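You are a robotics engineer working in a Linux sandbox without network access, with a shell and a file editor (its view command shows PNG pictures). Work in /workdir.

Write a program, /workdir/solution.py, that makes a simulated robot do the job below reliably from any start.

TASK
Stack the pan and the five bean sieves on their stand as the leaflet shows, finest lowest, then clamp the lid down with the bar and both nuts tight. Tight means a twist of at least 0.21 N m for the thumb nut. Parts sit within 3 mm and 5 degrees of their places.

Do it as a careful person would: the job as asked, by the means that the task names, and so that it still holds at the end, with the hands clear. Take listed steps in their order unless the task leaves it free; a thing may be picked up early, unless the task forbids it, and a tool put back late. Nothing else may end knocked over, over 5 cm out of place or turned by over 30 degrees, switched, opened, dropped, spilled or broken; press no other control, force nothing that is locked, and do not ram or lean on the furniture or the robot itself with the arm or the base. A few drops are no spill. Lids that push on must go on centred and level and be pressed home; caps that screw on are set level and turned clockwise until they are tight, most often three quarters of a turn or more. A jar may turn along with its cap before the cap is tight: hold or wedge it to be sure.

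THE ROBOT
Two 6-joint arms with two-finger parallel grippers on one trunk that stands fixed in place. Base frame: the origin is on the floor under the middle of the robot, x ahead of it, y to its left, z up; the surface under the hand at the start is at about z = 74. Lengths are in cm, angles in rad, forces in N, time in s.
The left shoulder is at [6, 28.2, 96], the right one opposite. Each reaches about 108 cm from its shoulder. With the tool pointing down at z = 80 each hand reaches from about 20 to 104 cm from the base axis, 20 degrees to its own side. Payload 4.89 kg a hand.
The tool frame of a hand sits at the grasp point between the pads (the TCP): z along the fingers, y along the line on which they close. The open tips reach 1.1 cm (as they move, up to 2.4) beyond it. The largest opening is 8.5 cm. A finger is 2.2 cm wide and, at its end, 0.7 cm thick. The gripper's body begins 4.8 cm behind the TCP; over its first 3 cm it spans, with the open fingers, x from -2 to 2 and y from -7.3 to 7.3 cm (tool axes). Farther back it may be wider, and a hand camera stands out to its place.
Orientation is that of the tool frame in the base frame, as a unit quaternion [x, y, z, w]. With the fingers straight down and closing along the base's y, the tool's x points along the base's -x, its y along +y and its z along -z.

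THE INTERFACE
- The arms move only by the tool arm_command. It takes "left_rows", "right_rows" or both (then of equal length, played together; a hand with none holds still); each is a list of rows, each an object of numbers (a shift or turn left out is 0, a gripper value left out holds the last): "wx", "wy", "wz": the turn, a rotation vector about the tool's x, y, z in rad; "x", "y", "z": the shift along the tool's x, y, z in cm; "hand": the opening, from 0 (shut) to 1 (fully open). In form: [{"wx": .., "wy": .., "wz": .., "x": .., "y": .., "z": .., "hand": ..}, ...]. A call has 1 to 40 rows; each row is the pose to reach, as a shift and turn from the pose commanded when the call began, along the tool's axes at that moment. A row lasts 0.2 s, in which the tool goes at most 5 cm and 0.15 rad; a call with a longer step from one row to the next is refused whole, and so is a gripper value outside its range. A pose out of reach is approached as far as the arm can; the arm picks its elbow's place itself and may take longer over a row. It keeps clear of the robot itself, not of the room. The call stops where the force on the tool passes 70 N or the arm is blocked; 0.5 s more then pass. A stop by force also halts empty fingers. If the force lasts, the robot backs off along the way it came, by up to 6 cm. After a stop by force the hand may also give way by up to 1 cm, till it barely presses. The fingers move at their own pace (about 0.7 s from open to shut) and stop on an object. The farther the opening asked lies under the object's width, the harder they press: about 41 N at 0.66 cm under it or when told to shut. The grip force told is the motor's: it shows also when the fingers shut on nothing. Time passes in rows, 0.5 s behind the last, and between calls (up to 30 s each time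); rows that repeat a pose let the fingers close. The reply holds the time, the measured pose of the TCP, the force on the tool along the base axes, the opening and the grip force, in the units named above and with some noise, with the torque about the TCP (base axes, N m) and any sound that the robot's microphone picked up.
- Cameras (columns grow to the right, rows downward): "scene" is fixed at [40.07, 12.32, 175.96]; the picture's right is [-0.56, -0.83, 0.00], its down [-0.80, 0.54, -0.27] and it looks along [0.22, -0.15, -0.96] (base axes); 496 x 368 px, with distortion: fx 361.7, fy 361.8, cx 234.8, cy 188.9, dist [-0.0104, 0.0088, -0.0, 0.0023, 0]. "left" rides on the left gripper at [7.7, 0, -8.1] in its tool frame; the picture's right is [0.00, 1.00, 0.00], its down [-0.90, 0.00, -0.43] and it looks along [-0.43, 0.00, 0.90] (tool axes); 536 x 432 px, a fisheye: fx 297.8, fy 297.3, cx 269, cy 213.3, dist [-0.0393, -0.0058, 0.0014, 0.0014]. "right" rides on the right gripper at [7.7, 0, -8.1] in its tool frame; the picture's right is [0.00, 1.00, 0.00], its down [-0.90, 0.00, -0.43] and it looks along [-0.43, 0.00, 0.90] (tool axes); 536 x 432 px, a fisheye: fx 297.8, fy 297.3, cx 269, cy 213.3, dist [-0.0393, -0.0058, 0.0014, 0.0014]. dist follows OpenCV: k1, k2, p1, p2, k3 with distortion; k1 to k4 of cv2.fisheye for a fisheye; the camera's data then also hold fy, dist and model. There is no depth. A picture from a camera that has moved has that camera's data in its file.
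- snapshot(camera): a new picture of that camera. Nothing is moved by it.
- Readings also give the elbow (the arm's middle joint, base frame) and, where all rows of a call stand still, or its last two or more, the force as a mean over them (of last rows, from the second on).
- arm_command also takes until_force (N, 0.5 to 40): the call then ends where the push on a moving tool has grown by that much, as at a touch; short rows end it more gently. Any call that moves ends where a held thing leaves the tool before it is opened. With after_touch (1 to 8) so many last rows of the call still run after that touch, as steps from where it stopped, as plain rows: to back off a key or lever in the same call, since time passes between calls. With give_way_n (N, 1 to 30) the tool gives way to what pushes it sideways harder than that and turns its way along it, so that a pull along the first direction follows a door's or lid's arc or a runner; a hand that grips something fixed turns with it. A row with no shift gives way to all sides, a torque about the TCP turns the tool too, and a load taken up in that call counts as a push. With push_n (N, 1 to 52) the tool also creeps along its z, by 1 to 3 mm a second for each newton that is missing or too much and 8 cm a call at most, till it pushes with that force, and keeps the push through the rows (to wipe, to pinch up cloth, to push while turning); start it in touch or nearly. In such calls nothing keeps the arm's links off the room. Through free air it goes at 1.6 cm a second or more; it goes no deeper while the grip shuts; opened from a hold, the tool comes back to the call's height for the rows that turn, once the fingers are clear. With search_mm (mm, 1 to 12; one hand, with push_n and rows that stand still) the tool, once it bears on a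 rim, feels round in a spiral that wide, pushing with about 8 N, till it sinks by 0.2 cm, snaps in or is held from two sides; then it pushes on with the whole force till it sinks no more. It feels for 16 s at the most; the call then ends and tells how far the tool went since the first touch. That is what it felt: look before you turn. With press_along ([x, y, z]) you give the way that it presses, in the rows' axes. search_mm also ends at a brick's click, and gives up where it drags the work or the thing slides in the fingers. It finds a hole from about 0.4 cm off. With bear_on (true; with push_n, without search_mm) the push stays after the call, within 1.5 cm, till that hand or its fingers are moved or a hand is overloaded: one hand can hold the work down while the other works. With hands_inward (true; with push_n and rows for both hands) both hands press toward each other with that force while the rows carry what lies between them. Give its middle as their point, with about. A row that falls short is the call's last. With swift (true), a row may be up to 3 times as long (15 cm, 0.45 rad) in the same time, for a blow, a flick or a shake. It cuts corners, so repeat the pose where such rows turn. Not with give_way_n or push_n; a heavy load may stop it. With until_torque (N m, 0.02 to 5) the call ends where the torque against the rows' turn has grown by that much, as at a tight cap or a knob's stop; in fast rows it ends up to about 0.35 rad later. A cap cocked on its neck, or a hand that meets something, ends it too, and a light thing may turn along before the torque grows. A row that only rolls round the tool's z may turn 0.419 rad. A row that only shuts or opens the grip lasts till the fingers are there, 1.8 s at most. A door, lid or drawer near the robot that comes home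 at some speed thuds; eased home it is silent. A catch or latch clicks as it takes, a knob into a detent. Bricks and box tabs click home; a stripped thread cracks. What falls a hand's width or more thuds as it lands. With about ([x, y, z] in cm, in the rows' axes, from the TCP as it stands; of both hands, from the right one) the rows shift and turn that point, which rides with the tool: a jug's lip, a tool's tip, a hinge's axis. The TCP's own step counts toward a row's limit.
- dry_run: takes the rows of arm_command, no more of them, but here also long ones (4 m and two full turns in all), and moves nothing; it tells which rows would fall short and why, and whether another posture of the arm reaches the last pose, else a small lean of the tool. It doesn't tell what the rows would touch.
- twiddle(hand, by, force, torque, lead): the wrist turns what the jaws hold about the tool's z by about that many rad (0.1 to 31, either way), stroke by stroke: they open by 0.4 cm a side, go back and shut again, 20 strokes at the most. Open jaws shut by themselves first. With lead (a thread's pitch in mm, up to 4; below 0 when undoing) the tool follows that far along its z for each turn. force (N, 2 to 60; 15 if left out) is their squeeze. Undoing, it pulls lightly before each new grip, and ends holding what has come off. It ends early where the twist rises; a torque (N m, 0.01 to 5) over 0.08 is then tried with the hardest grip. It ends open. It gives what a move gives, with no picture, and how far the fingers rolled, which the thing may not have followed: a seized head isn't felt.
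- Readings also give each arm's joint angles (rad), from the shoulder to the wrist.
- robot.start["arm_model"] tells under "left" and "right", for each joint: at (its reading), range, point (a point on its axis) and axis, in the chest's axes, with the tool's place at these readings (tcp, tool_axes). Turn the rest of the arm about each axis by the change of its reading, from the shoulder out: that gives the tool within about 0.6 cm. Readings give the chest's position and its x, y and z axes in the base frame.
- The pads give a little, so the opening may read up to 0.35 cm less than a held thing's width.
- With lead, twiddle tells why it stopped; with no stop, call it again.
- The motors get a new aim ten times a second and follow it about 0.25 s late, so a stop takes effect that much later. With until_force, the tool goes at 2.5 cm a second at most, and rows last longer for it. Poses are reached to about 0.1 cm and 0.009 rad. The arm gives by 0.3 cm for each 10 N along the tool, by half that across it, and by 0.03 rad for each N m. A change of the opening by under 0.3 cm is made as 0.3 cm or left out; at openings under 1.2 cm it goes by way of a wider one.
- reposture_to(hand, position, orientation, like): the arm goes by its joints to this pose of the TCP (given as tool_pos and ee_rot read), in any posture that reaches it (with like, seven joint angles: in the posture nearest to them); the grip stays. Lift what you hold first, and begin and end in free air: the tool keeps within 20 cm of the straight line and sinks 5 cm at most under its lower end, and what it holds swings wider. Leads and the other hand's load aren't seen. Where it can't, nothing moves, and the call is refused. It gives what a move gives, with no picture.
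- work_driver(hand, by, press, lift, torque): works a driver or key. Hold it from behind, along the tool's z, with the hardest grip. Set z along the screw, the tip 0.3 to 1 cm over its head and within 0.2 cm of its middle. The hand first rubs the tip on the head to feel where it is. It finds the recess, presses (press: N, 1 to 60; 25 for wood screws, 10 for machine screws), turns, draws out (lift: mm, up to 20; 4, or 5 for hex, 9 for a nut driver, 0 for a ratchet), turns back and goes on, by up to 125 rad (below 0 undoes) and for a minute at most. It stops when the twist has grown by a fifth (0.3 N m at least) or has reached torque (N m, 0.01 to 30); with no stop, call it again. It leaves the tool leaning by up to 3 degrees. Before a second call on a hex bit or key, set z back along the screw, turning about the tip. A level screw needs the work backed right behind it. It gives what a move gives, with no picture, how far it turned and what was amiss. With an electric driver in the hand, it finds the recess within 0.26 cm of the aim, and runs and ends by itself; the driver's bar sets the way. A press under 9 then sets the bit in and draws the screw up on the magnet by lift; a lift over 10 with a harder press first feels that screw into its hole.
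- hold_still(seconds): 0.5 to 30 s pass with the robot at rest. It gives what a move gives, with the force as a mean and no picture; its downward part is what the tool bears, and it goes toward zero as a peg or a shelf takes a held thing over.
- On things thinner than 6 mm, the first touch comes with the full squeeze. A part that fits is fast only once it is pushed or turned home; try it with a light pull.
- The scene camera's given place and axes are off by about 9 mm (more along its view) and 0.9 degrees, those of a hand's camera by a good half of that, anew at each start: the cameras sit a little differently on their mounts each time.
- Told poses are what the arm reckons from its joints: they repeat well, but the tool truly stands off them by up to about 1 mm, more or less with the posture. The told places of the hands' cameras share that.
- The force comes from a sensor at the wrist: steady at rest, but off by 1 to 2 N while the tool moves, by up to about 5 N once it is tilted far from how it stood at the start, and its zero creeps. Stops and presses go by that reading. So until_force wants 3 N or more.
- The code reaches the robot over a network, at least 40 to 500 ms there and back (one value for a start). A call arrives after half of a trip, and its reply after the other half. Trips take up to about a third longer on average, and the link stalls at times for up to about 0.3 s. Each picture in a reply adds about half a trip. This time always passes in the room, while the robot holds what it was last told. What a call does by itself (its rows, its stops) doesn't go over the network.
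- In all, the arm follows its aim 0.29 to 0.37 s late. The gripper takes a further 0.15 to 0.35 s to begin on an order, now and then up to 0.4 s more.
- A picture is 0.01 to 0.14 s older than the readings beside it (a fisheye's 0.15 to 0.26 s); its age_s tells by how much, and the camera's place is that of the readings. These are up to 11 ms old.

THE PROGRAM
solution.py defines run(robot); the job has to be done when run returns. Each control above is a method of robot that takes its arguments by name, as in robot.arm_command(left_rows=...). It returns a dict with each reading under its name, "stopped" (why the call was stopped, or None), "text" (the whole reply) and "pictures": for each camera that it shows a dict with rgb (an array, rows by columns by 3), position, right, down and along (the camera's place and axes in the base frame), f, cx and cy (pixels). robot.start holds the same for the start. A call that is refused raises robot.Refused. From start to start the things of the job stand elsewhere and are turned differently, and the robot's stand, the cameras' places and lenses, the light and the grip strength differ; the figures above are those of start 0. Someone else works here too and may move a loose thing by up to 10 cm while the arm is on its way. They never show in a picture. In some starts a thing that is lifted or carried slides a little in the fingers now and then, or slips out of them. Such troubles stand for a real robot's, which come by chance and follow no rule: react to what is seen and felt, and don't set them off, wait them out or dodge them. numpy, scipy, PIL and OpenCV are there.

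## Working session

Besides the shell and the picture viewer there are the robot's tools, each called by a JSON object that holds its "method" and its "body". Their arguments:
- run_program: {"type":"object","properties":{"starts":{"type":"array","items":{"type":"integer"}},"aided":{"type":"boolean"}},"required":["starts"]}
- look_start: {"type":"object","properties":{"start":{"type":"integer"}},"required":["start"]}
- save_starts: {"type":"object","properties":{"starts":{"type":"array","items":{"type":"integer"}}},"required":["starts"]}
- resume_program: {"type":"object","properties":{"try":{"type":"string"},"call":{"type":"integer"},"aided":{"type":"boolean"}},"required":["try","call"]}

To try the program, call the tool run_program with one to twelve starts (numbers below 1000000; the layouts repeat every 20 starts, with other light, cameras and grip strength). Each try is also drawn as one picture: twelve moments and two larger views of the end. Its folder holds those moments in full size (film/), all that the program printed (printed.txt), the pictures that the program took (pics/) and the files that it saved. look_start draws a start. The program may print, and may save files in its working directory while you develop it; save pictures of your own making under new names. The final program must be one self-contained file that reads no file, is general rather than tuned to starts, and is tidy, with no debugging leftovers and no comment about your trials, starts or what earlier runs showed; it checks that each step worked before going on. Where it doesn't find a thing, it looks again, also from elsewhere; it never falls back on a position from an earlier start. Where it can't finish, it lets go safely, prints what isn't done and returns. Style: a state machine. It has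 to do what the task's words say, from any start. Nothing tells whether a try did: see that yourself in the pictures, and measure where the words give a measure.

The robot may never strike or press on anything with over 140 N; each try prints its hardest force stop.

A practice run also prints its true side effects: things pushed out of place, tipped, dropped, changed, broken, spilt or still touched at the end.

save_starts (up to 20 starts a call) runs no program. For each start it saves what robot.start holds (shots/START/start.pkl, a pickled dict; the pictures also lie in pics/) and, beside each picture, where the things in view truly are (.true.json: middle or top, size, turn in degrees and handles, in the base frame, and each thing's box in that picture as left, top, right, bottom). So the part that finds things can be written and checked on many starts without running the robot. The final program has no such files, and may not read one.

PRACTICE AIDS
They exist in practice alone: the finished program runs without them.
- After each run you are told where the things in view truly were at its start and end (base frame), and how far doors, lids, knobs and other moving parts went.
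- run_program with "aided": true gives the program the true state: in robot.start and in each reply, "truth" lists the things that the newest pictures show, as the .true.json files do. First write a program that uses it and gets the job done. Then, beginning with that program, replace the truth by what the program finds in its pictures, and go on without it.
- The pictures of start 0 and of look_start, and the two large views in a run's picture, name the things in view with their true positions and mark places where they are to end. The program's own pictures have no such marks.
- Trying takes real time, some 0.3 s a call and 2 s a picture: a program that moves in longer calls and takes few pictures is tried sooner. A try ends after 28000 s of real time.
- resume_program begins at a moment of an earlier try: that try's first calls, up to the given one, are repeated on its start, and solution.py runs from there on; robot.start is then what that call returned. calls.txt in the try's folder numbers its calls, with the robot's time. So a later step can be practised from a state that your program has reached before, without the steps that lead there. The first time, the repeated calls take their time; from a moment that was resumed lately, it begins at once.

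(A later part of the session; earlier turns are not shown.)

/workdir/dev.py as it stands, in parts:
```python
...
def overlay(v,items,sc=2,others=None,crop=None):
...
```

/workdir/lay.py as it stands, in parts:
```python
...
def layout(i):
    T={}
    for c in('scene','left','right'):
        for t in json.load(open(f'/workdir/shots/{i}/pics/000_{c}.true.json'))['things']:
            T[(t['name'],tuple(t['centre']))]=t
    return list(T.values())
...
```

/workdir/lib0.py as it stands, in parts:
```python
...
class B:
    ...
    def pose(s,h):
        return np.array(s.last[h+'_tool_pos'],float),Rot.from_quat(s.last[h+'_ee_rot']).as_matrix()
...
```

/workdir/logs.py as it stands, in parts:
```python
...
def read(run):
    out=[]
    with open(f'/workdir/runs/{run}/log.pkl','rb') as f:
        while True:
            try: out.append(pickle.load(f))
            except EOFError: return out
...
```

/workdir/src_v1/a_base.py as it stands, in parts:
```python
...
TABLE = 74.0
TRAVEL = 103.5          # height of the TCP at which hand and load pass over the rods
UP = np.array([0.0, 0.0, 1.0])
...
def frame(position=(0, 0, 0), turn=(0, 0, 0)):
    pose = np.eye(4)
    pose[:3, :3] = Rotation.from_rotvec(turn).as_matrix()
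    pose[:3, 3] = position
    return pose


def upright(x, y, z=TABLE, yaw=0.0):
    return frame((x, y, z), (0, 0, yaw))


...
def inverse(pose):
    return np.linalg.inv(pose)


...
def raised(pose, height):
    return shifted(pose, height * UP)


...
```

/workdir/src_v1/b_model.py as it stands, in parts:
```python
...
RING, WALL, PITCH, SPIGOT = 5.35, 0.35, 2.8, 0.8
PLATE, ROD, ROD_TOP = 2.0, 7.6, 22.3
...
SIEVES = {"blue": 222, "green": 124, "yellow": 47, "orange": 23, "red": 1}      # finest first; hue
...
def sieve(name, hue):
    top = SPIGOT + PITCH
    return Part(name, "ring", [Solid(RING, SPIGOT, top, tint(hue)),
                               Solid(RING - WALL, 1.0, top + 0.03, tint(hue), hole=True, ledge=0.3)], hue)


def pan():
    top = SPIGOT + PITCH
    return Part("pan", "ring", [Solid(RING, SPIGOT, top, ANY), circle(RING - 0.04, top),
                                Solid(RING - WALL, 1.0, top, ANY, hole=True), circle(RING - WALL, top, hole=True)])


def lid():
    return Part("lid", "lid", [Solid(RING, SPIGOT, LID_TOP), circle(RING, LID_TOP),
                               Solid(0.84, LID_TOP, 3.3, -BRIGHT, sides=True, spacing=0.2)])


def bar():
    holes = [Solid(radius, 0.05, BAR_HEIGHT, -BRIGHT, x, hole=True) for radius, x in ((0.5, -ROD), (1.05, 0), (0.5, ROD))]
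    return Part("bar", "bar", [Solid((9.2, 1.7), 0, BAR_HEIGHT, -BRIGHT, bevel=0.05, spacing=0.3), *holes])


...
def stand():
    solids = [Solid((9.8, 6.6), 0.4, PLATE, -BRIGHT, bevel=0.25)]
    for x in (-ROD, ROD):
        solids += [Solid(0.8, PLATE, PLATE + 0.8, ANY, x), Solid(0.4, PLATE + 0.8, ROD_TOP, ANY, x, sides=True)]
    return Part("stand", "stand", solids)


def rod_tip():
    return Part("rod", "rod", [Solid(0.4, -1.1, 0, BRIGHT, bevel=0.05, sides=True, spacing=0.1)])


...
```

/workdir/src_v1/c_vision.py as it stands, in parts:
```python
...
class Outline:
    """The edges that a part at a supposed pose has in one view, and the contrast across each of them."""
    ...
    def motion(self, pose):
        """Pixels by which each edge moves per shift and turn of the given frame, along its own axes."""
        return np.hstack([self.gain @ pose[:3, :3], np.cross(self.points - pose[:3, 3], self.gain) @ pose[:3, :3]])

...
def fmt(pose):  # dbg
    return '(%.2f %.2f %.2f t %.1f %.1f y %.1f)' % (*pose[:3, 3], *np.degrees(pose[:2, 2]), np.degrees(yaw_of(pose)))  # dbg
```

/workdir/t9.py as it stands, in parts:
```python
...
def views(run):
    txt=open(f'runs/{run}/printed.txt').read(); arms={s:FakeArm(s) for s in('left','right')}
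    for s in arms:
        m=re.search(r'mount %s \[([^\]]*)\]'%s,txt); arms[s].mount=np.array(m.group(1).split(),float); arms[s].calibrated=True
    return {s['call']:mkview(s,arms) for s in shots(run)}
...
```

```bash
cd /workdir && cat src/t_torque.py; cat logs.py dev.py t9.py t6.py; diff src_v1/d_arm.py src/d_arm.py | head -100; nproc
```

```text
def run(robot):
    st = dict(robot.start)
    st['arm_model'] = {s: {'point': [[6.0, y, 0.0]]} for s, y in (('left', 42), ('right', -42))}
    import pickle
    st['arm_model'] = ARM_MODEL
    robot.start = st
    arm = Arm(robot, 'right')
    rods = [np.array([68.5, -16.6, 95.25]), np.array([69.57, -1.42, 95.15])]
    def yaws():
        r = robot.snapshot(camera='right'); t = r['truth']; t = t['things'] if isinstance(t, dict) else t
        return [(x['centre'][1], x['yaw'], x['foot_top_z'][0]) for x in t if 'nut' in x['name']], [(x['centre'], x['yaw']) for x in t if 'stand' in x['name']]
    def over(i, roll=-1.5):
        p = hand_pose(rods[i] + 2.8 * UP, 0)
        p = hand_pose(rods[i] + 2.8 * UP, np.pi + arm.posture(p)[0] - roll)
        arm.go(*arm.route(p, 101), opening=4.2)
    def extra(r):
        return [l for l in r['text'].split('\n') if not l.startswith(('left', 'chest', 'right_ee', 'right_joint', 'right_elbow', 'right joints'))]
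    def yaw(i): return [y[1] for y in yaws()[0] if abs(y[0] - rods[i][1]) < 1]
    for i in (0, 1):
        over(i); r = robot.twiddle(hand='right', by=6, torque=0.15, lead=1.25); arm.note(r); print('TW', i, yaw(i))
    for rnd in range(3):
        for i in (0, 1):
            over(i); arm.grip(0); arm.rest(); print('nut', i, 'round', rnd, yaw(i), arm.roll, 'tw', arm.twist, arm.width)
            for k in range(5):
                arm.spin(0.14, 0, step=0.03); t0 = arm.twist
                if k == 4:
                    arm.rest(3)
                print('   roll %.0f' % np.degrees(arm.roll + 1.5), t0, arm.twist, arm.width, arm.force, yaw(i))
            arm.grip(4.2)
    for T in (0.6, 0.9, 1.5):
        for i in (0, 1):
            over(i)
            r = robot.twiddle(hand='right', by=3, torque=T, lead=1.25); arm.note(r)
            print('TWIDDLE', i, T, extra(r)[7:]); print('after', yaws(), arm.roll)
import pickle,numpy as np
def read(run):
    out=[]
    with open(f'/workdir/runs/{run}/log.pkl','rb') as f:
        while True:
            try: out.append(pickle.load(f))
            except EOFError: return out
def shots(run):
    "list of dict(side,pic,read,truth,call)"
    last={}; out=[]
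    for i,(n,k,r) in enumerate(read(run)):
        if 'left_tool_pos' in r or 'right_tool_pos' in r: last={**last,**{a:b for a,b in r.items() if a not in('pictures','truth')}}
        if n=='snapshot':
            t=r.get('truth'); t=t['things'] if isinstance(t,dict) else t
            out.append(dict(side=k['camera'],pic=r['pictures'][k['camera']],read=last,truth=t,call=i))
    return out
import numpy as np,cv2,time
np.set_printoptions(suppress=True,linewidth=220,precision=3)
from logs import *; from mont import mont
import glob,os
for _f in sorted(glob.glob('/workdir/src/[a-h]_*.py')): exec(compile(open(_f).read(),_f,'exec'))
class FakeArm:
    def __init__(s,side): s.side=side; s.mount=np.zeros(6); s.calibrated=False
def mkview(s,arms):
    side=s.get('side') or s['cam']; a=arms[side]; r=s['read']
    a.pose=frame(r[side+'_tool_pos'],Rotation.from_quat(r[side+'_ee_rot']).as_rotvec()); a.width=r[side+'_width']
    v=View(s['pic'],a); v.rgb=s['pic']['rgb']; v.s=s; v.side=side; return v
def mkparts(truth):
    out=[]
    for t in truth:
        n=t['name']; p=None
        if 'stand' in n and 'sieve' in n: p=stand()
        elif 'pan' in n: p=pan()
        elif 'lid' in n: p=lid()
        elif 'sieve' in n and n.split()[0] in SIEVES: p=sieve(n.split()[0],SIEVES[n.split()[0]])
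        elif 'clamp bar' in n: p=bar()
        elif 'thumb nut' in n: p=nut('nut')
        if p: p.pose=upright(*t['centre'][:2],t['foot_top_z'][0],np.radians(t['yaw'])); p.true=p.pose.copy(); out.append(p)
    return out
def alltruth(S):
    T={}
    for s in S:
        for t in s['truth'] or []: T.setdefault((t['name'],round(t['centre'][0]),round(t['centre'][1])),t)
    return list(T.values())
def overlay(v,items,sc=2,others=None,crop=None):
    im=cv2.resize(v.rgb[...,::-1].copy(),None,fx=sc,fy=sc,interpolation=cv2.INTER_CUBIC)
    for part,pose in items:
        l=Outline(v,part,pose,[p for p in (others or []) if p is not part])
        if not l.count: continue
        o,f=l.offsets(2.5)
        for u,g in zip(l.pixels,(f>.03)&(abs(o)<1)):
            cv2.circle(im,tuple(np.round(((u+.5)*sc-.5)*16).astype(int)),14,(0,255,0) if g else (255,0,255),-1,cv2.LINE_AA,4)
    if crop: im=im[crop[1]*sc:crop[3]*sc,crop[0]*sc:crop[2]*sc]
    return im
RUNS=['007_start%d'%i for i in(1,2,3,7,10,12,15,16)]

def old(run,idx,arms): return [mkview(pickle.load(open('/workdir/runs/%s/snap_%03d.pkl'%(run,i),'rb')),arms) for i in idx]
from dev import *
import re
def views(run):
    txt=open(f'runs/{run}/printed.txt').read(); arms={s:FakeArm(s) for s in('left','right')}
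    for s in arms:
        m=re.search(r'mount %s \[([^\]]*)\]'%s,txt); arms[s].mount=np.array(m.group(1).split(),float); arms[s].calibrated=True
    return {s['call']:mkview(s,arms) for s in shots(run)}
def truth(v,name):
    return [t for t in v.s['truth'] if name in t['name']]
if __name__=='__main__':
    L=read('008_start0')
    for i in (218,221,223,225,243,246,249,250): print(i,L[i][0],L[i][2].get('right_mean force'),L[i][2].get('right_wrist_force'))
    V=views('008_start3'); p=sieve('green',124)
    h=inverse(V[98].hand)@upright(60.31,-39.48,V[98].hand[2,3]-3.98)
    for c in (98,101,104):
        v=V[c]
        for sink in (0,.2,.4,.5,.6,.7,.8,1.0):
            pose=slide([v],p,v.hand@frame((0,0,sink))@h,(),0.4); pose=settle([v],p,pose,(),(.3,.3,.02,.003,.003,0))
            l=settle([v],p,pose,(),(.5,.5,.5,.1,.1,0))
            print(c,sink,fmt(inverse(v.hand)@pose),'%.2f'%Outline(v,p,pose).match(),fmt(inverse(v.hand)@l),'%.2f'%Outline(v,p,l).match())
from dev import *
class Rb:
    def __init__(s,st): s.start=st; s.clock=0; s.n=0
import lay
for i in range(20):
    st=pickle.load(open(f'shots/{i}/start.pkl','rb')); J=Job(Rb(st)); P=mkparts(lay.layout(i)); nuts=[p for p in P if p.name=='nut']
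    for p in [J.stand]+J.order:
        q=nuts.pop() if p.kind=='nut' else [q for q in P if q.name==p.name][0]; p.pose=q.pose
    s='%2d '%i; t=time.time()
    for p in J.order:
        c=J.plan(p,J.seat(p),J.arms)
        if c is None: s+='%s NONE|'%p.name[:3]
        else:
            a,g=c; J.arm=a; J.part=p; J.hold=inverse(g)@p.pose; J.goal=J.seat(p); a.roll=a.roll_at(g); op=GIRTH[p.kind]+SLACK[p.kind]; gap=J.clearance(a,g,op,p); d=J.delivery()
            s+='%s %s %4.1f>%4.1f g%.1f,%.1f%s|'%(p.name[:3],a.side[0],a.roll,a.roll_at(d),min(gap,9),J.clearance(a,d,op,p),' x%.0f'%J.hold[0,3] if p.kind=='bar' else '')
        J.placed.append(p); J.put_stand(J.stand.pose)
    print(s,'%.1fs'%(time.time()-t))
42c42
<         return 22 < self.posture(pose)[1] < self.REACH and abs(self.roll_at(pose)) < self.ROLL
---
>         return 16 < self.posture(pose)[1] < self.REACH and abs(self.roll_at(pose)) < self.ROLL
82,83c82
<                 step = start @ between
<                 rows.append(row(step[:3, 3], Rotation.from_matrix(step[:3, :3]).as_rotvec(), opening))
---
>                 rows.append(row(start @ between, opening))
101,102c100
<         corners = [self.within_reach(raised(end, level + 0.5 - end[2, 3]))
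<                    for end in (self.pose, target) if end[2, 3] < level - 0.3]
---
>         corners = [self.within_reach(raised(end, level - end[2, 3])) for end in (self.pose, target) if end[2, 3] < level - 0.3]
106c104
<         self.send([row(opening=opening)] * 4)
---
>         self.send([row(opening=opening)] * 2)
112,116c110,115
<     def spin(self, angle, opening, advance=0.0, step=0.4, wait=0, **options):
<         """Roll about the fingers' axis, clockwise from above, after `wait` rows for the grip."""
<         count = int(abs(angle) / step) + 1
<         shares = np.r_[np.zeros(wait), np.arange(1, count + 1) / count]
<         return self.send([row((0, 0, advance * share), (0, 0, angle * share), opening) for share in shares], **options)
---
>     def spin(self, angle, opening, advance=0.0, step=0.4, centre=None, **options):
>         """Set the grip, go to `centre` if given, and roll about the fingers' axis, clockwise from above."""
>         start = np.eye(4) if centre is None else inverse(self.pose) @ hand_pose(centre, heading_and_lean(self.pose)[0])
>         shares = np.linspace(0, 1, int(abs(angle) / step) + 2)
>         rows = [row(start @ frame(advance * share * UP, angle * share * UP), opening) for share in shares]
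>         return self.send([row(opening=opening), *rows], **options)
127,128c126,127
<         inner = opening / 2
<         faces = [(-2, 2, 0, inner, -4.8), (-1.1, 1.1, inner, inner + 0.7, 2.4), (-1.35, 1.35, inner, inner + 1.5, 1.0),
---
>         inner, tip = opening / 2, fingertip(opening)
>         faces = [(-2, 2, 0, inner, -4.8), (-1.1, 1.1, inner, inner + 0.7, tip), (-1.35, 1.35, inner, inner + 1.5, tip - 1.4),
130c129
<                  (-2, 2, inner, 6.5 + 0.1 * opening, -5.0), (-4, 4, 0, 4, -8.0), (-5.7, 10, 0, 2, -7.5)]
---
>                  (-2, 2, inner, 6.5 + 0.1 * opening, -5.0), (-5.7, 10, 0, 2, -7.5)]
133a133,134
>         around = direction(np.arange(24) * np.pi / 12)
>         flange = np.vstack([4.6 * around - height * UP for height in (8, 13, 18)])
138,139c139,140
<         rim = 3 * direction(np.arange(6) * np.pi / 3) - 3.5 * UP
<         return np.vstack([carry(pose, points), axis - 4.5 * UP, (axis[:, None] + rim).reshape(-1, 3)])
---
>         rim = 3 * around[::4] - 3.5 * UP
>         return np.vstack([carry(pose, points), carry(pose, flange), axis - 4.5 * UP, (axis[:, None] + rim).reshape(-1, 3)])
140a142,144
>     def right_edge(self, pose):
>         """How far to the right the hand or the wrist comes."""
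>         return min(pose[1, 3] - 10, self.posture(pose)[2][1] - 6)
142,143c146,154
< def row(shift=(0, 0, 0), turn=(0, 0, 0), opening=None):
<     values = dict(zip(("x", "y", "z", "wx", "wy", "wz"), map(float, (*shift, *turn))))
---
> 
> def fingertip(opening):
>     """How far the fingers reach beyond the TCP."""
>     return 2.4 - 1.3 * (opening / Arm.OPEN) ** 2.3
> 
> 
> def row(step=np.eye(4), opening=None):
>     turn = Rotation.from_matrix(step[:3, :3]).as_rotvec()
>     values = dict(zip(("x", "y", "z", "wx", "wy", "wz"), map(float, (*step[:3, 3], *turn))))
2
```

```bash
cd /workdir && for s in 2 3 5; do echo "=== $s"; grep -n -E "pull|stroke|start_thread|touched|nut:|rod " runs/008_start$s/printed.txt | grep -v "^.*\[[0-9]* t=" | sed -n '7,60p' | cut -c1-140; done; cat runs/010_start0/printed.txt | cut -c1-170 | head -60
```

```text
=== 2
168:      touched True short 0.01 [0.02 0.02] [0.1 0.1 0.2]
182:      rod -7.6 (62.07 -10.39 96.30 t 0.0 0.0 y 89.7) 0.3870967741935484 off [-0.12 -0.18]
183:      rod 7.6 (62.26 4.99 96.30 t 0.0 0.0 y 89.7) None off [0. 0.]
187:      rod -7.6 (62.19 -10.21 96.30 t 0.0 0.0 y 89.7) None off [0. 0.]
188:      rod 7.6 (62.26 4.99 96.30 t 0.0 0.0 y 89.7) None off [0. 0.]
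191:      touched True short 0.03 [0.06 0.02] [0.3 0.4 0. ]
205:      rod -7.6 (62.16 -10.22 96.30 t 0.0 0.0 y 89.8) 0.967741935483871 off [-0.05 -0.03]
209:      rod -7.6 (62.15 -10.23 96.30 t 0.0 0.0 y 89.7) 0.9032258064516129 off [-0.03 -0.05]
212:      touched True short 0.06 [0.06 0.06] [0.4 0.3 0.4]
213:== start_thread first nut right t 393.0 call 261
214:      pull 1.76 [ 7.28 -8.12 -4.53] [0.   0.01 0.01] 98.73 -0.01
216:      stroke 5.60 [ 62.32 -10.54  95.79] [-0.4  4.9  0. ] 0.01 3.0 None
217:      stroke 5.60 [ 62.32 -10.54  95.68] [-2.9  3.7 -0.3] 0.03 2.92 None
218:      stroke 5.60 [ 62.32 -10.54  95.57] [-2.   4.6  1.6] 0.02 2.96 None
219:      stroke 5.59 [ 62.32 -10.54  95.46] [-4.2  4.1  2.3] 0.03 2.96 None
220:      stroke 5.60 [ 62.32 -10.54  95.34] [-1.5  5.6  0.7] 0.01 2.92 None
231:      rod 7.6 (62.23 4.99 96.30 t 0.0 0.0 y 89.7) 0.8387096774193549 off [-0.03  0.04]
235:      rod 7.6 (62.27 4.96 96.30 t 0.0 0.0 y 89.7) 1.0 off [-0.03 -0.04]
238:      touched True short 0.05 [0.1  0.01] [0.5 0.5 0.9]
239:== start_thread second nut right t 503.8 call 304
240:      pull 3.29 [ 5.88 -7.66 -2.55] [0. 0. 0.] 98.67 0.02
241:      pull 2.47 [10.57 -1.4  -2.71] [-0.04  0.    0.01] 98.67 0.0
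242:      pull 2.95 [10.86 -1.31 -2.85] [-0.09 -0.02  0.04] 98.54 0.04
243:      pull 2.92 [10.82 -1.7  -2.6 ] [-0.04  0.01  0.01] 98.41 0.04
244:second nut: its thread does not catch
247:second nut: the right arm stopped: stopped in row 4 (right hand): the held thing left the tool; the commanded pose is now the measured o
270:second nut: the second nut is nowhere to be seen
293:second nut: the second nut is nowhere to be seen
=== 3
177:      touched True short 0.03 [-0.02 -0.01] [0.8 0.  0.6]
191:      rod -7.6 (64.91 -14.26 96.30 t 0.0 0.0 y 91.6) 0.3548387096774194 off [-0.09 -0.17]
192:      rod 7.6 (64.57 1.10 96.30 t 0.0 0.0 y 91.6) None off [0. 0.]
196:      rod -7.6 (65.00 -14.09 96.30 t 0.0 0.0 y 91.6) None off [0. 0.]
197:      rod 7.6 (64.57 1.10 96.30 t 0.0 0.0 y 91.6) None off [0. 0.]
200:      touched True short 0.02 [0.03 0.02] [0.6 0.2 0.4]
214:      rod -7.6 (65.02 -14.05 96.30 t 0.0 0.0 y 91.7) 0.8709677419354839 off [0.   0.03]
218:      rod -7.6 (65.05 -14.04 96.30 t 0.0 0.0 y 91.7) 0.8709677419354839 off [0.01 0.04]
221:      touched True short 0.02 [0.1  0.07] [ 4.1  2.4 -3. ]
222:== start_thread first nut right t 465.8 call 272
223:      pull 0.4 [ 0.18 -5.98 -5.76] [0. 0. 0.] 98.71 -0.04
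225:      stroke 5.59 [ 64.87 -14.22  95.78] [ 3.   2.8 -0.9] 0.03 2.95 None
226:      stroke 5.60 [ 64.87 -14.22  95.67] [6.1 4.5 0.1] 0.02 3.01 None
227:      stroke 5.59 [ 64.87 -14.22  95.56] [ 0.9  4.5 -0.4] 0.02 2.92 None
228:      stroke 5.60 [ 64.87 -14.22  95.45] [ 3.   3.  -0.5] 0.03 2.95 None
229:      stroke 5.60 [ 64.87 -14.22  95.34] [ 3.6  2.2 -0.4] 0.03 3.01 None
240:      rod 7.6 (64.59 1.12 96.30 t 0.0 0.0 y 91.7) 0.9354838709677419 off [0. 0.]
244:      rod 7.6 (64.57 1.11 96.30 t 0.0 0.0 y 91.6) 1.0 off [-0.    0.03]
247:      touched True short 0.04 [0.07 0.06] [ 1.5 -0.5  0.6]
248:== start_thread second nut right t 579.0 call 315
249:      pull 2.35 [-2.56 -4.23 -3.3 ] [ 0.   -0.01  0.  ] 98.63 -0.01
251:      stroke 5.58 [64.45  1.02 95.77] [4.1 5.7 0.2] 0.02 2.92 None
252:      stroke 5.59 [64.45  1.02 95.66] [ 3.6  2.7 -0.2] 0.04 2.95 None
253:      stroke 5.59 [64.45  1.02 95.55] [3.  2.7 1.4] 0.02 3.01 None
254:      stroke 5.59 [64.45  1.02 95.44] [ 3.3  2.8 -0.4] 0.02 2.88 None
255:      stroke 5.59 [64.45  1.02 95.33] [ 3.1  2.7 -0.4] 0.0 2.95 None
256:      stroke 5.59 [64.45  1.02 95.21] [ 0.3 -0.2 -0.3] 0.0 2.92 None
258:      stroke 3.06 [64.45  1.02 95.15] [ 1.1  1.3 -0.4] -0.05 2.95 stopped in row 13 (right hand): the torque grew by the amount asked; t
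261:      stroke 5.52 [ 64.87 -14.22  95.23] [ 2.3  0.5 -0.3] -0.04 2.88 stopped in row 18 (right hand): the torque grew by the amount asked
266:      stroke 0.03 [64.45  1.02 95.15] [2.2 1.2 0.2] -0.11 3.01 stopped in row 6 (right hand): the torque grew by the amount asked; the c
298:      stroke 0.06 [ 64.87 -14.22  95.23] [3.  0.8 0.4] -0.06 2.88 stopped in row 6 (right hand): the torque grew by the amount asked; th
330:      stroke -0.01 [64.45  1.02 95.15] [1.3 0.4 0.1] 0.07 2.95 stopped in row 1 (right hand): the torque grew by the amount asked; the c
=== 5
167:      touched True short 0.02 [-0.    0.02] [-0.6  0.9  1.4]
190:      rod -7.6 (69.37 -17.70 96.30 t 0.0 0.0 y 90.1) 0.41935483870967744 off [-0.14 -0.11]
191:      rod 7.6 (69.49 -2.39 96.30 t 0.0 0.0 y 90.1) None off [0. 0.]
195:      rod -7.6 (69.51 -17.59 96.30 t 0.0 0.0 y 90.1) None off [0. 0.]
196:      rod 7.6 (69.49 -2.39 96.30 t 0.0 0.0 y 90.1) None off [0. 0.]
199:      touched True short 0.01 [0.   0.05] [-0.9  0.9  1.7]
213:      rod -7.6 (69.41 -17.56 96.30 t 0.0 0.0 y 90.1) 0.9354838709677419 off [-0.08  0.  ]
217:      rod -7.6 (69.45 -17.59 96.30 t 0.0 0.0 y 90.2) 1.0 off [-0.07  0.  ]
220:      touched True short 0.03 [0.15 0.03] [ 2.1 -0.4  0.8]
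221:== start_thread first nut right t 547.0 call 271
222:      pull 3.82 [ 0.07  1.33 -4.29] [0. 0. 0.] 98.71 -0.03
224:      stroke 5.60 [ 69.46 -17.55  95.77] [-0.6  1.3  1.1] 0.01 2.9 None
225:      stroke 5.60 [ 69.46 -17.55  95.66] [-0.2  1.3  0.3] 0.03 3.0 None
226:      stroke 5.59 [ 69.46 -17.55  95.55] [-0.4  1.5  1. ] 0.05 2.97 None
227:      stroke 5.61 [ 69.46 -17.55  95.44] [-0.4  1.   1.1] -0.01 2.9 None
228:      stroke 5.61 [ 69.46 -17.55  95.32] [-1.   1.3  0.9] 0.04 2.97 None
239:      rod 7.6 (69.40 -2.38 96.30 t 0.0 0.0 y 90.2) 1.0 off [-0.07  0.01]
243:      rod 7.6 (69.44 -2.37 96.30 t 0.0 0.0 y 90.2) 1.0 off [-0.04  0.  ]
246:      touched True short 0.06 [0.07 0.  ] [-0.1  0.6  1.1]
247:== start_thread second nut right t 675.7 call 314
248:      pull 3.52 [ 2.8   4.56 -2.21] [0. 0. 0.] 98.75 0.05
249:      pull 5.01 [ 1.56  4.57 -0.61] [ 0.   -0.01  0.  ] 98.69 0.02
250:      pull 4.96 [ 1.83  4.54 -0.57] [0. 0. 0.] 98.56 0.05
251:      pull 5.29 [ 3.68  0.61 -2.16] [0.01 0.   0.01] 98.45 0.04
252:second nut: its thread does not catch
256:second nut: the right arm stopped: stopped in row 4 (right hand): the held thing left the tool; the commanded pose is now the measured o
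279:second nut: the second nut is nowhere to be seen
302:second nut: the second nut is nowhere to be seen
   [2 t=702.2 twiddle stopped: the twist at the wrist rose to the torque asked for]
TW 0 [-156.0]
   [5 t=719.1 twiddle stopped: the twist at the wrist rose to the torque asked for]
TW 1 [64.0]
nut 0 round 0 [-156.0] -1.492 tw 0.06 2.91
   roll 8 0.25 0.25 2.91 [-0.9 -0.7  3.5] [-164.0]
   roll 16 0.3 0.3 2.91 [-0.3  0.   1. ] [-172.0]
   roll 24 0.3 0.3 2.91 [-1.7 -0.9  0.8] [-179.0]
   roll 32 0.39 0.39 2.91 [-2.   0.5  1.5] [173.0]
   roll 40 0.26 0.2 2.91 [ 0.17 -0.61  0.35] [164.0]
nut 1 round 0 [64.0] -1.499 tw 0.03 2.91
   roll 7 0.3 0.3 2.91 [ 4.5 -1.1  0.2] [57.0]
   roll 15 0.34 0.34 2.91 [ 0.4 -1.1  0.2] [49.0]
   roll 23 0.41 0.41 2.91 [-2.1 -1.   1.3] [42.0]
   roll 31 0.43 0.43 2.91 [-1.5 -0.1  1. ] [34.0]
   roll 40 0.32 0.21 2.91 [ 0.01 -0.51  0.51] [26.0]
nut 0 round 1 [164.0] -1.497 tw -0.07 2.97
   roll 7 0.34 0.34 2.88 [-0.1 -0.5  0.5] [164.0]
   roll 15 0.49 0.49 2.91 [1.2 0.2 0.3] [158.0]
   roll 23 0.55 0.55 2.91 [-0.8 -0.6  1.1] [151.0]
   roll 31 0.57 0.57 2.91 [-0.8  0.1  1.1] [143.0]
   roll 40 0.52 0.21 2.91 [-0.05 -0.49  0.74] [136.0]
nut 1 round 1 [26.0] -1.492 tw -0.03 2.97
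   roll 7 0.35 0.35 2.88 [ 0.7  0.1 -0.1] [26.0]
   roll 15 0.49 0.49 2.91 [1.  0.  0.1] [20.0]
   roll 23 0.54 0.54 2.91 [3.1 2.4 0.1] [13.0]
   roll 31 0.56 0.56 2.91 [-0.1 -0.3  0.8] [6.0]
   roll 40 0.45 0.16 2.97 [ 0.22 -0.31  0.84] [0.0]
nut 0 round 2 [136.0] -1.497 tw -0.09 2.97
   roll 7 0.42 0.42 2.91 [0.3 0.  0.3] [135.0]
   roll 15 0.5 0.5 2.97 [-2.9  1.1  0.4] [135.0]
   roll 23 0.32 0.32 3.0 [ 0.9 -0.3  0.4] [134.0]
   roll 32 0.19 0.19 2.97 [-0.4 -0.6 -0.2] [134.0]
   roll 40 0.44 0.27 2.91 [-4.03  1.14  0.56] [134.0]
nut 1 round 2 [0.0] -1.489 tw -0.09 2.91
   roll 7 0.6 0.6 2.91 [-2.7 -2.6  0. ] [-1.0]
   roll 15 0.62 0.62 2.97 [-5.2 -1.7 -0.2] [-7.0]
   roll 24 0.44 0.44 3.0 [-5.5 -3.  -0.2] [-8.0]
   roll 32 0.22 0.22 2.97 [-5.6 -1.8  0.2] [-8.0]
   roll 41 0.27 -0.03 2.88 [-3.38  0.53  0.16] [-8.0]
TWIDDLE 0 0.6 ['fingers rolled: 3.002', 'strokes: 3']
after ([(-16.6, 131.0, 95.2), (-1.4, -8.0, 95.2)], [([69.0, -9.0, 85.1], -94.0)]) 1.555
   [108 t=893.4 twiddle stopped: the twist at the wrist rose to the torque asked for]
TWIDDLE 1 0.6 ['fingers rolled: 0.122', 'strokes: 2', 'stopped: the twist at the wrist rose to the torque asked for']
after ([(-16.6, 131.0, 95.2), (-1.4, -8.0, 95.2)], [([69.0, -9.0, 85.1], -94.0)]) -1.213
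TWIDDLE 0 0.9 ['fingers rolled: 3.002', 'strokes: 2']
after ([(-16.6, 130.0, 95.2), (-1.4, -8.0, 95.2)], [([69.0, -9.0, 85.1], -94.0)]) 1.503
TWIDDLE 1 0.9 ['fingers rolled: 3.002', 'strokes: 2']
after ([(-16.6, 130.0, 95.2), (-1.4, -11.0, 95.2)], [([69.0, -9.0, 85.1], -94.0)]) 1.501
TWIDDLE 0 1.5 ['fingers rolled: 3.002', 'strokes: 2']
after ([(-16.6, 129.0, 95.2), (-1.4, -11.0, 95.2)], [([69.0, -9.0, 85.1], -94.0)]) 1.51
TWIDDLE 1 1.5 ['fingers rolled: 3.002', 'strokes: 2']
after ([(-16.6, 129.0, 95.2), (-1.4, -13.0, 95.2)], [([69.0, -9.0, 85.1], -94.0)]) 1.503
robot time 958.7 calls 124 real 1015 wall 19:42:25 cpu 1.4
```

```bash
cd /workdir && cat lay.py; python3 - <<'E'
import lay
for i in (1,7,9,14,18):
    print(i)
    for t in lay.layout(i): print('  ',t['name'],t['centre'],t.get('size'),t['yaw'])
E
ls runs/008_start0 runs/008_start0/film | head -40
```

```text
import json,glob,numpy as np
def layout(i):
    T={}
    for c in('scene','left','right'):
        for t in json.load(open(f'/workdir/shots/{i}/pics/000_{c}.true.json'))['things']:
            T[(t['name'],tuple(t['centre']))]=t
    return list(T.values())
if __name__=='__main__':
    for i in range(20):
        s='%2d '%i
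        for n in('stand','pan','blue','green','yellow','orange','red','lid','bar','nut'):
            for t in layout(i):
                if n in t['name']:
                    c=np.array(t['centre'][:2]); s+='%s%s L%3.0f R%3.0f|'%(n[:3],'(%d)'%t['yaw'] if n=='stand' else '',np.linalg.norm(c-[6,42]),np.linalg.norm(c-[6,-42]))
        print(s)
1
   sieve stand [68.4, -10.3, 85.1] [19.6, 13.2, 22.3] -91.0
   silver catch pan [52.2, -31.2, 75.8] [10.7, 10.7, 3.6] -18.0
   blue sieve [60.8, 19.4, 75.8] [10.7, 10.7, 3.6] -103.0
   green sieve [70.6, -33.2, 75.8] [10.7, 10.7, 3.6] -25.0
   yellow sieve [80.0, 18.9, 75.8] [10.7, 10.7, 3.6] 168.0
   orange sieve [82.2, 1.5, 75.8] [10.7, 10.7, 3.6] -91.0
   red sieve [54.8, 5.0, 75.8] [10.7, 10.7, 3.6] -88.0
   sieve lid [82.3, -13.9, 75.7] [10.7, 10.7, 3.5] 90.0
   black clamp bar [58.0, -12.0, 74.6] [18.4, 3.4, 1.2] -90.0
   thumb nut [46.2, -13.3, 74.8] [3.0, 3.0, 1.6] 32.0
   thumb nut [86.2, -31.8, 74.8] [3.0, 3.0, 1.6] 175.0
   cork stopper [65.5, 30.0, 75.1] [3.3, 3.3, 2.3] 90.0
   cork stopper [72.3, 30.0, 75.1] [3.3, 3.3, 2.3] 90.0
   cork stopper [65.5, 36.8, 75.1] [3.3, 3.3, 2.3] 90.0
   cork stopper [72.3, 36.8, 75.1] [3.3, 3.3, 2.3] 90.0
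   cork stopper [79.1, 30.0, 75.1] [3.3, 3.3, 2.3] 90.0
7
   sieve stand [58.1, -21.4, 85.1] [19.6, 13.2, 22.3] -88.0
   silver catch pan [69.2, -46.2, 75.8] [10.7, 10.7, 3.6] 55.0
   blue sieve [58.8, 3.6, 75.8] [10.7, 10.7, 3.6] -99.0
   green sieve [49.1, -56.5, 75.8] [10.7, 10.7, 3.6] 90.0
   yellow sieve [73.8, 9.1, 75.8] [10.7, 10.7, 3.6] -97.0
   orange sieve [72.3, -6.8, 75.8] [10.7, 10.7, 3.6] -93.0
   red sieve [34.2, -4.6, 75.8] [10.7, 10.7, 3.6] -17.0
   sieve lid [72.5, -22.4, 75.7] [10.7, 10.7, 3.5] 84.0
   black clamp bar [48.0, -22.0, 74.6] [18.4, 3.4, 1.2] -90.0
   thumb nut [47.6, -6.6, 74.8] [3.0, 3.0, 1.6] 113.0
   thumb nut [45.5, -36.6, 74.8] [3.0, 3.0, 1.6] 74.0
   cork stopper [55.5, 20.0, 75.1] [3.3, 3.3, 2.3] 90.0
   cork stopper [62.3, 20.0, 75.1] [3.3, 3.3, 2.3] 90.0
   cork stopper [69.1, 20.0, 75.1] [3.3, 3.3, 2.3] 90.0
   cork stopper [55.5, 26.8, 75.1] [3.3, 3.3, 2.3] 90.0
   cork stopper [62.3, 26.8, 75.1] [3.3, 3.3, 2.3] 90.0
9
   sieve stand [69.5, -5.0, 85.1] [19.6, 13.2, 22.3] -90.0
   silver catch pan [82.3, -22.8, 75.8] [10.7, 10.7, 3.6] 90.0
   blue sieve [45.6, 12.9, 75.8] [10.7, 10.7, 3.6] 57.0
   green sieve [71.9, -37.7, 75.8] [10.7, 10.7, 3.6] -179.0
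   yellow sieve [76.9, 22.0, 75.8] [10.7, 10.7, 3.6] -34.0
   orange sieve [83.5, 6.5, 75.8] [10.7, 10.7, 3.6] -90.0
   red sieve [61.7, 12.7, 75.8] [10.7, 10.7, 3.6] -97.0
   sieve lid [83.5, -9.5, 75.7] [10.7, 10.7, 3.5] 90.0
   black clamp bar [50.9, -5.5, 74.6] [18.4, 3.4, 1.2] 89.0
   thumb nut [71.0, -18.6, 74.8] [3.0, 3.0, 1.6] 172.0
   thumb nut [58.5, -7.4, 74.8] [3.0, 3.0, 1.6] -22.0
   cork stopper [65.5, 35.0, 75.1] [3.3, 3.3, 2.3] 90.0
   cork stopper [72.3, 35.0, 75.1] [3.3, 3.3, 2.3] 90.0
   cork stopper [65.5, 41.8, 75.1] [3.3, 3.3, 2.3] 90.0
   cork stopper [72.3, 41.8, 75.1] [3.3, 3.3, 2.3] 90.0
   cork stopper [79.1, 35.0, 75.1] [3.3, 3.3, 2.3] 90.0
14
   sieve stand [59.7, -13.9, 85.1] [19.6, 13.2, 22.3] -91.0
   silver catch pan [63.2, -44.6, 75.8] [10.7, 10.7, 3.6] 121.0
   blue sieve [43.3, 7.6, 75.8] [10.7, 10.7, 3.6] 109.0
   green sieve [38.2, -36.4, 75.8] [10.7, 10.7, 3.6] 177.0
   yellow sieve [67.9, 18.5, 75.8] [10.7, 10.7, 3.6] -115.0
   orange sieve [72.4, 3.7, 75.8] [10.7, 10.7, 3.6] -98.0
   red sieve [37.3, -11.8, 75.8] [10.7, 10.7, 3.6] -174.0
   sieve lid [73.5, -14.5, 75.7] [10.7, 10.7, 3.5] 90.0
   black clamp bar [49.5, -12.8, 74.6] [18.4, 3.4, 1.2] -90.0
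   thumb nut [52.8, -31.3, 74.8] [3.0, 3.0, 1.6] -42.0
   thumb nut [58.7, 1.5, 74.8] [3.0, 3.0, 1.6] -22.0
   cork stopper [55.5, 30.0, 75.1] [3.3, 3.3, 2.3] 90.0
   cork stopper [62.3, 30.0, 75.1] [3.3, 3.3, 2.3] 90.0
   cork stopper [69.1, 30.0, 75.1] [3.3, 3.3, 2.3] 90.0
   cork stopper [55.5, 36.8, 75.1] [3.3, 3.3, 2.3] 90.0
   cork stopper [62.3, 36.8, 75.1] [3.3, 3.3, 2.3] 90.0
18
   sieve stand [58.4, -8.3, 85.1] [19.6, 13.2, 22.3] -93.0
   silver catch pan [72.4, -35.1, 75.8] [10.7, 10.7, 3.6] 82.0
   blue sieve [54.4, 15.8, 75.8] [10.7, 10.7, 3.6] 84.0
   green sieve [40.4, -40.6, 75.8] [10.7, 10.7, 3.6] 19.0
   yellow sieve [71.5, 17.4, 75.8] [10.7, 10.7, 3.6] -76.0
   orange sieve [73.0, 0.2, 75.8] [10.7, 10.7, 3.6] -90.0
   red sieve [36.1, -4.2, 75.8] [10.7, 10.7, 3.6] 11.0
   sieve lid [72.7, -17.8, 75.7] [10.7, 10.7, 3.5] 90.0
   black clamp bar [48.0, -12.0, 74.6] [18.4, 3.4, 1.2] -90.0
   thumb nut [57.5, -22.4, 74.8] [3.0, 3.0, 1.6] 42.0
   thumb nut [40.6, -20.0, 74.8] [3.0, 3.0, 1.6] 84.0
   cork stopper [55.5, 30.0, 75.1] [3.3, 3.3, 2.3] 90.0
   cork stopper [62.3, 30.0, 75.1] [3.3, 3.3, 2.3] 90.0
   cork stopper [55.5, 36.8, 75.1] [3.3, 3.3, 2.3] 90.0
   cork stopper [69.1, 30.0, 75.1] [3.3, 3.3, 2.3] 90.0
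   cork stopper [62.3, 36.8, 75.1] [3.3, 3.3, 2.3] 90.0
runs/008_start0:
calls.txt
film
film.png
log.pkl
pics
printed.txt
solution.py

runs/008_start0/film:
00_0s.png
01_39s.png
02_84s.png
03_108s.png
04_156s.png
05_217s.png
06_305s.png
07_422s.png
08_602s.png
09_708s.png
10_828s.png
11_961s.png
```

```bash
cd /workdir && sed -n '240,300p' runs/008_start0/calls.txt | cut -c1-150; python3 - <<'E'
from logs import *
L=read('008_start0')
for i in (280,281,282): print(L[i][0],{k:(len(v) if isinstance(v,list) else v) for k,v in L[i][1].items()}); print(L[i][2]['text'][:900])
E
```

```text
240 377.2 s snapshot
241 381.7 s arm_command
242 382.8 s hold_still
243 382.9 s snapshot
244 384.8 s arm_command
245 387.2 s arm_command
246 389.2 s arm_command
247 390.3 s hold_still
248 390.4 s snapshot
249 392.1 s arm_command
250 394.5 s arm_command
251 395.6 s hold_still
252 395.7 s snapshot
253 398.6 s arm_command
254 399.8 s hold_still
255 399.9 s snapshot
256 401.6 s arm_command
257 402.7 s hold_still
258 402.9 s snapshot
259 404.8 s arm_command
260 405.9 s hold_still
261 407.9 s arm_command
262 413.1 s arm_command
263 414.2 s hold_still
264 416.0 s arm_command
265 417.2 s arm_command
266 422.5 s arm_command
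267 423.9 s arm_command
268 426.0 s arm_command
269 431.4 s arm_command
270 432.5 s hold_still
271 434.3 s arm_command
272 435.5 s arm_command
273 438.7 s arm_command
274 440.1 s arm_command
275 442.1 s arm_command
276 447.5 s arm_command
277 448.6 s hold_still
278 450.4 s arm_command
279 451.6 s arm_command
280 455.2 s arm_command
281 456.6 s arm_command
282 464.1 s arm_command
283 468.9 s arm_command
284 470.4 s arm_command
285 476.2 s arm_command
286 481.1 s arm_command
287 482.5 s arm_command
288 487.8 s arm_command
289 492.7 s arm_command
290 494.1 s arm_command
291 500.5 s arm_command
292 505.5 s arm_command
293 506.9 s arm_command
294 511.7 s arm_command
295 516.5 s arm_command
296 517.9 s arm_command
297 523.9 s arm_command
298 525.9 s arm_command
299 527.5 s arm_command
300 531.7 s arm_command
arm_command {'right_rows': 11}
clock: 455.2
left_tool_pos: [40.11, 46.06, 107.99]
left_ee_rot: [0.003, 1.0, -0.002, 0.0]
left_wrist_force: [0.1, -1.6, 0.6]
left_torque: [0.22, 0.04, -0.05]
left_width: 2.07
left_gripper_force: 0.0
left_joint angles: [-0.52, -0.422, 0.0, 2.059, 1.634, 1.569, -0.525]
left_elbow: [-8.79, 32.71, 134.8]
right_tool_pos: [68.47, -16.58, 98.7]
right_ee_rot: [0.997, -0.079, 0.001, 0.002]
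right_wrist_force: [-0.3, -0.4, 0.2]
right_torque: [0.07, -0.06, 0.01]
right_width: 3.92
right_gripper_force: 0.1
right_joint angles: [0.188, 0.452, 0.0, 1.41, 1.864, 1.574, -2.796]
right_elbow: [24.1, -37.79, 134.19]
right joints allow a turn about the tool's z of: [5.76, -0.175]
chest position: [-0.01, 0.0, 96.0]
chest axes: [[1.0, 0.0, 0.0], [0.0, 1.0, 0.0], [0.0, 0.0, 1.0]]
arm_command {'right_rows': 3}
clock: 456.6
left_tool_pos: [40.11, 46.05, 107.99]
left_ee_rot: [0.003, 1.0, -0.002, 0.0]
left_wrist_force: [0.2, -1.6, 0.8]
left_torque: [0.23, 0.05, -0.05]
left_width: 2.07
left_gripper_force: 0.1
left_joint angles: [-0.52, -0.422, 0.0, 2.059, 1.634, 1.569, -0.525]
left_elbow: [-8.79, 32.71, 134.8]
right_tool_pos: [68.48, -16.6, 98.82]
right_ee_rot: [0.997, -0.079, -0.001, -0.003]
right_wrist_force: [0.1, -0.5, 0.2]
right_torque: [0.08, 0.0, 0.0]
right_width: 3.92
right_gripper_force: 0.1
right_joint angles: [0.183, 0.45, 0.0, 1.412, 1.862, 1.566, -2.798]
right_elbow: [24.1, -37.91, 134.31]
right joints allow a turn about the tool's z of: [5.76, -0.175]
chest position: [-0.01, 0.0, 96.0]
chest axes: [[1.0, 0.0, 0.0], [0.0, 1.0, 0.0], [0.0, 0.0, 1.0]]
arm_command {'right_rows': 18, 'until_torque': 0.08}
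clock: 464.1
left_tool_pos: [40.11, 46.06, 107.99]
left_ee_rot: [0.003, 1.0, -0.002, 0.0]
left_wrist_force: [0.2, -1.5, 0.6]
left_torque: [0.2, 0.06, -0.05]
left_width: 2.07
left_gripper_force: 0.0
left_joint angles: [-0.52, -0.422, 0.0, 2.059, 1.634, 1.569, -0.525]
left_elbow: [-8.79, 32.71, 134.8]
right_tool_pos: [68.48, -16.6, 98.69]
right_ee_rot: [0.965, 0.261, 0.001, -0.001]
right_wrist_force: [-0.2, -0.1, 0.4]
right_torque: [-0.03, -0.02, 0.03]
right_width: 2.91
right_gripper_force: 18.6
right_joint angles: [0.185, 0.452, 0.0, 1.412, 1.864, 1.569, 2.8]
right_elbow: [24.09, -37.9, 134.21]
right joints allow a turn about the tool's z of: [0.175, -5.76]
chest position: [-0.01, 0.0, 96.0]
chest axes: [[1.0, 0.0, 0.0], [0.0, 1.0, 0.0], [0.0, 0.0, 1.0]]
```

```bash
cd /workdir && cat > t10.py <<'E'
from t9 import *
import copy
V=views('008_start0'); v=V[230]
J=type('J',(),{})()
st=stand(); st.pose=upright(69.06,-9.05,TABLE,np.radians(85.9))
layers=[pan(), *(sieve(n,h) for n,h in SIEVES.items()), lid()]
for i,p in enumerate(layers): p.pose=st.pose@frame((0,0,PLATE+PITCH*i))
b=bar(); hold=frame((-2.05,-0.03,2.69),(0,np.pi,0))
print(fmt(v.hand))
rel=st.pose@frame((0,0,20))
for turn in (0,np.pi):
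  release=rel@frame(turn=turn*UP)@inverse(hold)
  for bx,by in ((0,6),(0,-6),(0,10),(0,-10),(0,14),(0,-14),(-5,10),(-5,-10),(-5,14),(-5,-14),(-8,12),(-8,-12)):
    w=copy.copy(v); hand=raised(release@frame((bx,by,0)),TRAVEL-release[2,3]); d=hand@inverse(v.hand)
    w.hand=hand; w.told=d@v.told; w.fingers=[(d@p,s) for p,s in v.fingers]; b.pose=hand@hold
    l=Outline(w,st,st.pose,layers+[b]); M=l.motion(st.pose)[:,[0,1,5]]; C=np.linalg.inv(M.T@M+1e-9*np.eye(3))
    ll=Outline(w,layers[-1],layers[-1].pose,[b,st])
    tips=[Outline(w,rod_tip(),st.pose@frame((x,0,ROD_TOP)),[b]).share for x in (-ROD,ROD)]
    print(turn>0,bx,by,hand[:2,3].round(1),'share %.2f n %d'%(l.share,l.count),np.sqrt(np.diag(C))*(1,1,7.6),'lid %.2f'%ll.share,np.round(tips,2))
b.pose=v.hand@hold
cv2.imwrite('v/a.png',overlay(v,[(st,st.pose),(layers[-1],layers[-1].pose)],others=layers[-1:]+[b]))
E
python3 t10.py
```

```text
(62.87 -10.67 103.46 t 0.4 -0.1 y -94.0)
False 0 6 [ 62.9 -10.7] share 0.31 n 124 [0.01  0.047 0.043] lid 0.65 [1. 0.]
False 0 -6 [ 74.9 -11.5] share 0.32 n 130 [0.01  0.047 0.043] lid 0.65 [1. 0.]
False 0 10 [ 58.9 -10.4] share 0.45 n 185 [0.008 0.019 0.017] lid 0.91 [1. 0.]
False 0 -10 [ 78.9 -11.8] share 0.46 n 186 [0.008 0.019 0.017] lid 0.91 [1. 0.]
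False 0 14 [ 54.9 -10.1] share 0.49 n 201 [0.009 0.021 0.018] lid 1.00 [1. 0.]
False 0 -14 [ 82.8 -12.1] share 0.61 n 248 [0.008 0.014 0.015] lid 1.00 [1. 0.]
False -5 10 [59.3 -5.4] share 0.56 n 228 [0.009 0.012 0.013] lid 1.00 [1. 1.]
False -5 -10 [79.2 -6.8] share 0.56 n 228 [0.009 0.012 0.013] lid 1.00 [1. 1.]
False -5 14 [55.3 -5.1] share 0.71 n 290 [0.008 0.012 0.014] lid 1.00 [1. 1.]
False -5 -14 [83.2 -7.1] share 0.79 n 323 [0.008 0.011 0.013] lid 1.00 [1. 1.]
False -8 12 [57.5 -2.3] share 0.78 n 316 [0.01  0.01  0.014] lid 1.00 [0.65 1.  ]
False -8 -12 [81.4 -4. ] share 0.78 n 314 [0.01  0.01  0.014] lid 1.00 [0.61 1.  ]
True 0 6 [75.2 -7.4] share 0.31 n 124 [0.01  0.047 0.043] lid 0.65 [0. 1.]
True 0 -6 [63.3 -6.6] share 0.32 n 130 [0.01  0.047 0.043] lid 0.65 [0. 1.]
True 0 10 [79.2 -7.7] share 0.45 n 185 [0.008 0.019 0.017] lid 0.91 [0. 1.]
True 0 -10 [59.3 -6.3] share 0.46 n 186 [0.008 0.019 0.017] lid 0.91 [0. 1.]
True 0 14 [83.2 -8. ] share 0.49 n 201 [0.009 0.021 0.018] lid 1.00 [0. 1.]
True 0 -14 [55.3 -6. ] share 0.61 n 248 [0.008 0.014 0.015] lid 1.00 [0. 1.]
True -5 10 [ 78.9 -12.7] share 0.56 n 228 [0.009 0.012 0.013] lid 1.00 [1. 1.]
True -5 -10 [ 58.9 -11.3] share 0.56 n 228 [0.009 0.012 0.013] lid 1.00 [1. 1.]
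True -5 14 [ 82.8 -13. ] share 0.71 n 290 [0.008 0.012 0.014] lid 1.00 [1. 1.]
True -5 -14 [ 54.9 -11. ] share 0.79 n 323 [0.008 0.011 0.013] lid 1.00 [1. 1.]
True -8 12 [ 80.6 -15.8] share 0.78 n 316 [0.01  0.01  0.014] lid 1.00 [1.   0.68]
True -8 -12 [ 56.7 -14.1] share 0.78 n 314 [0.01  0.01  0.014] lid 1.00 [1.   0.61]
```

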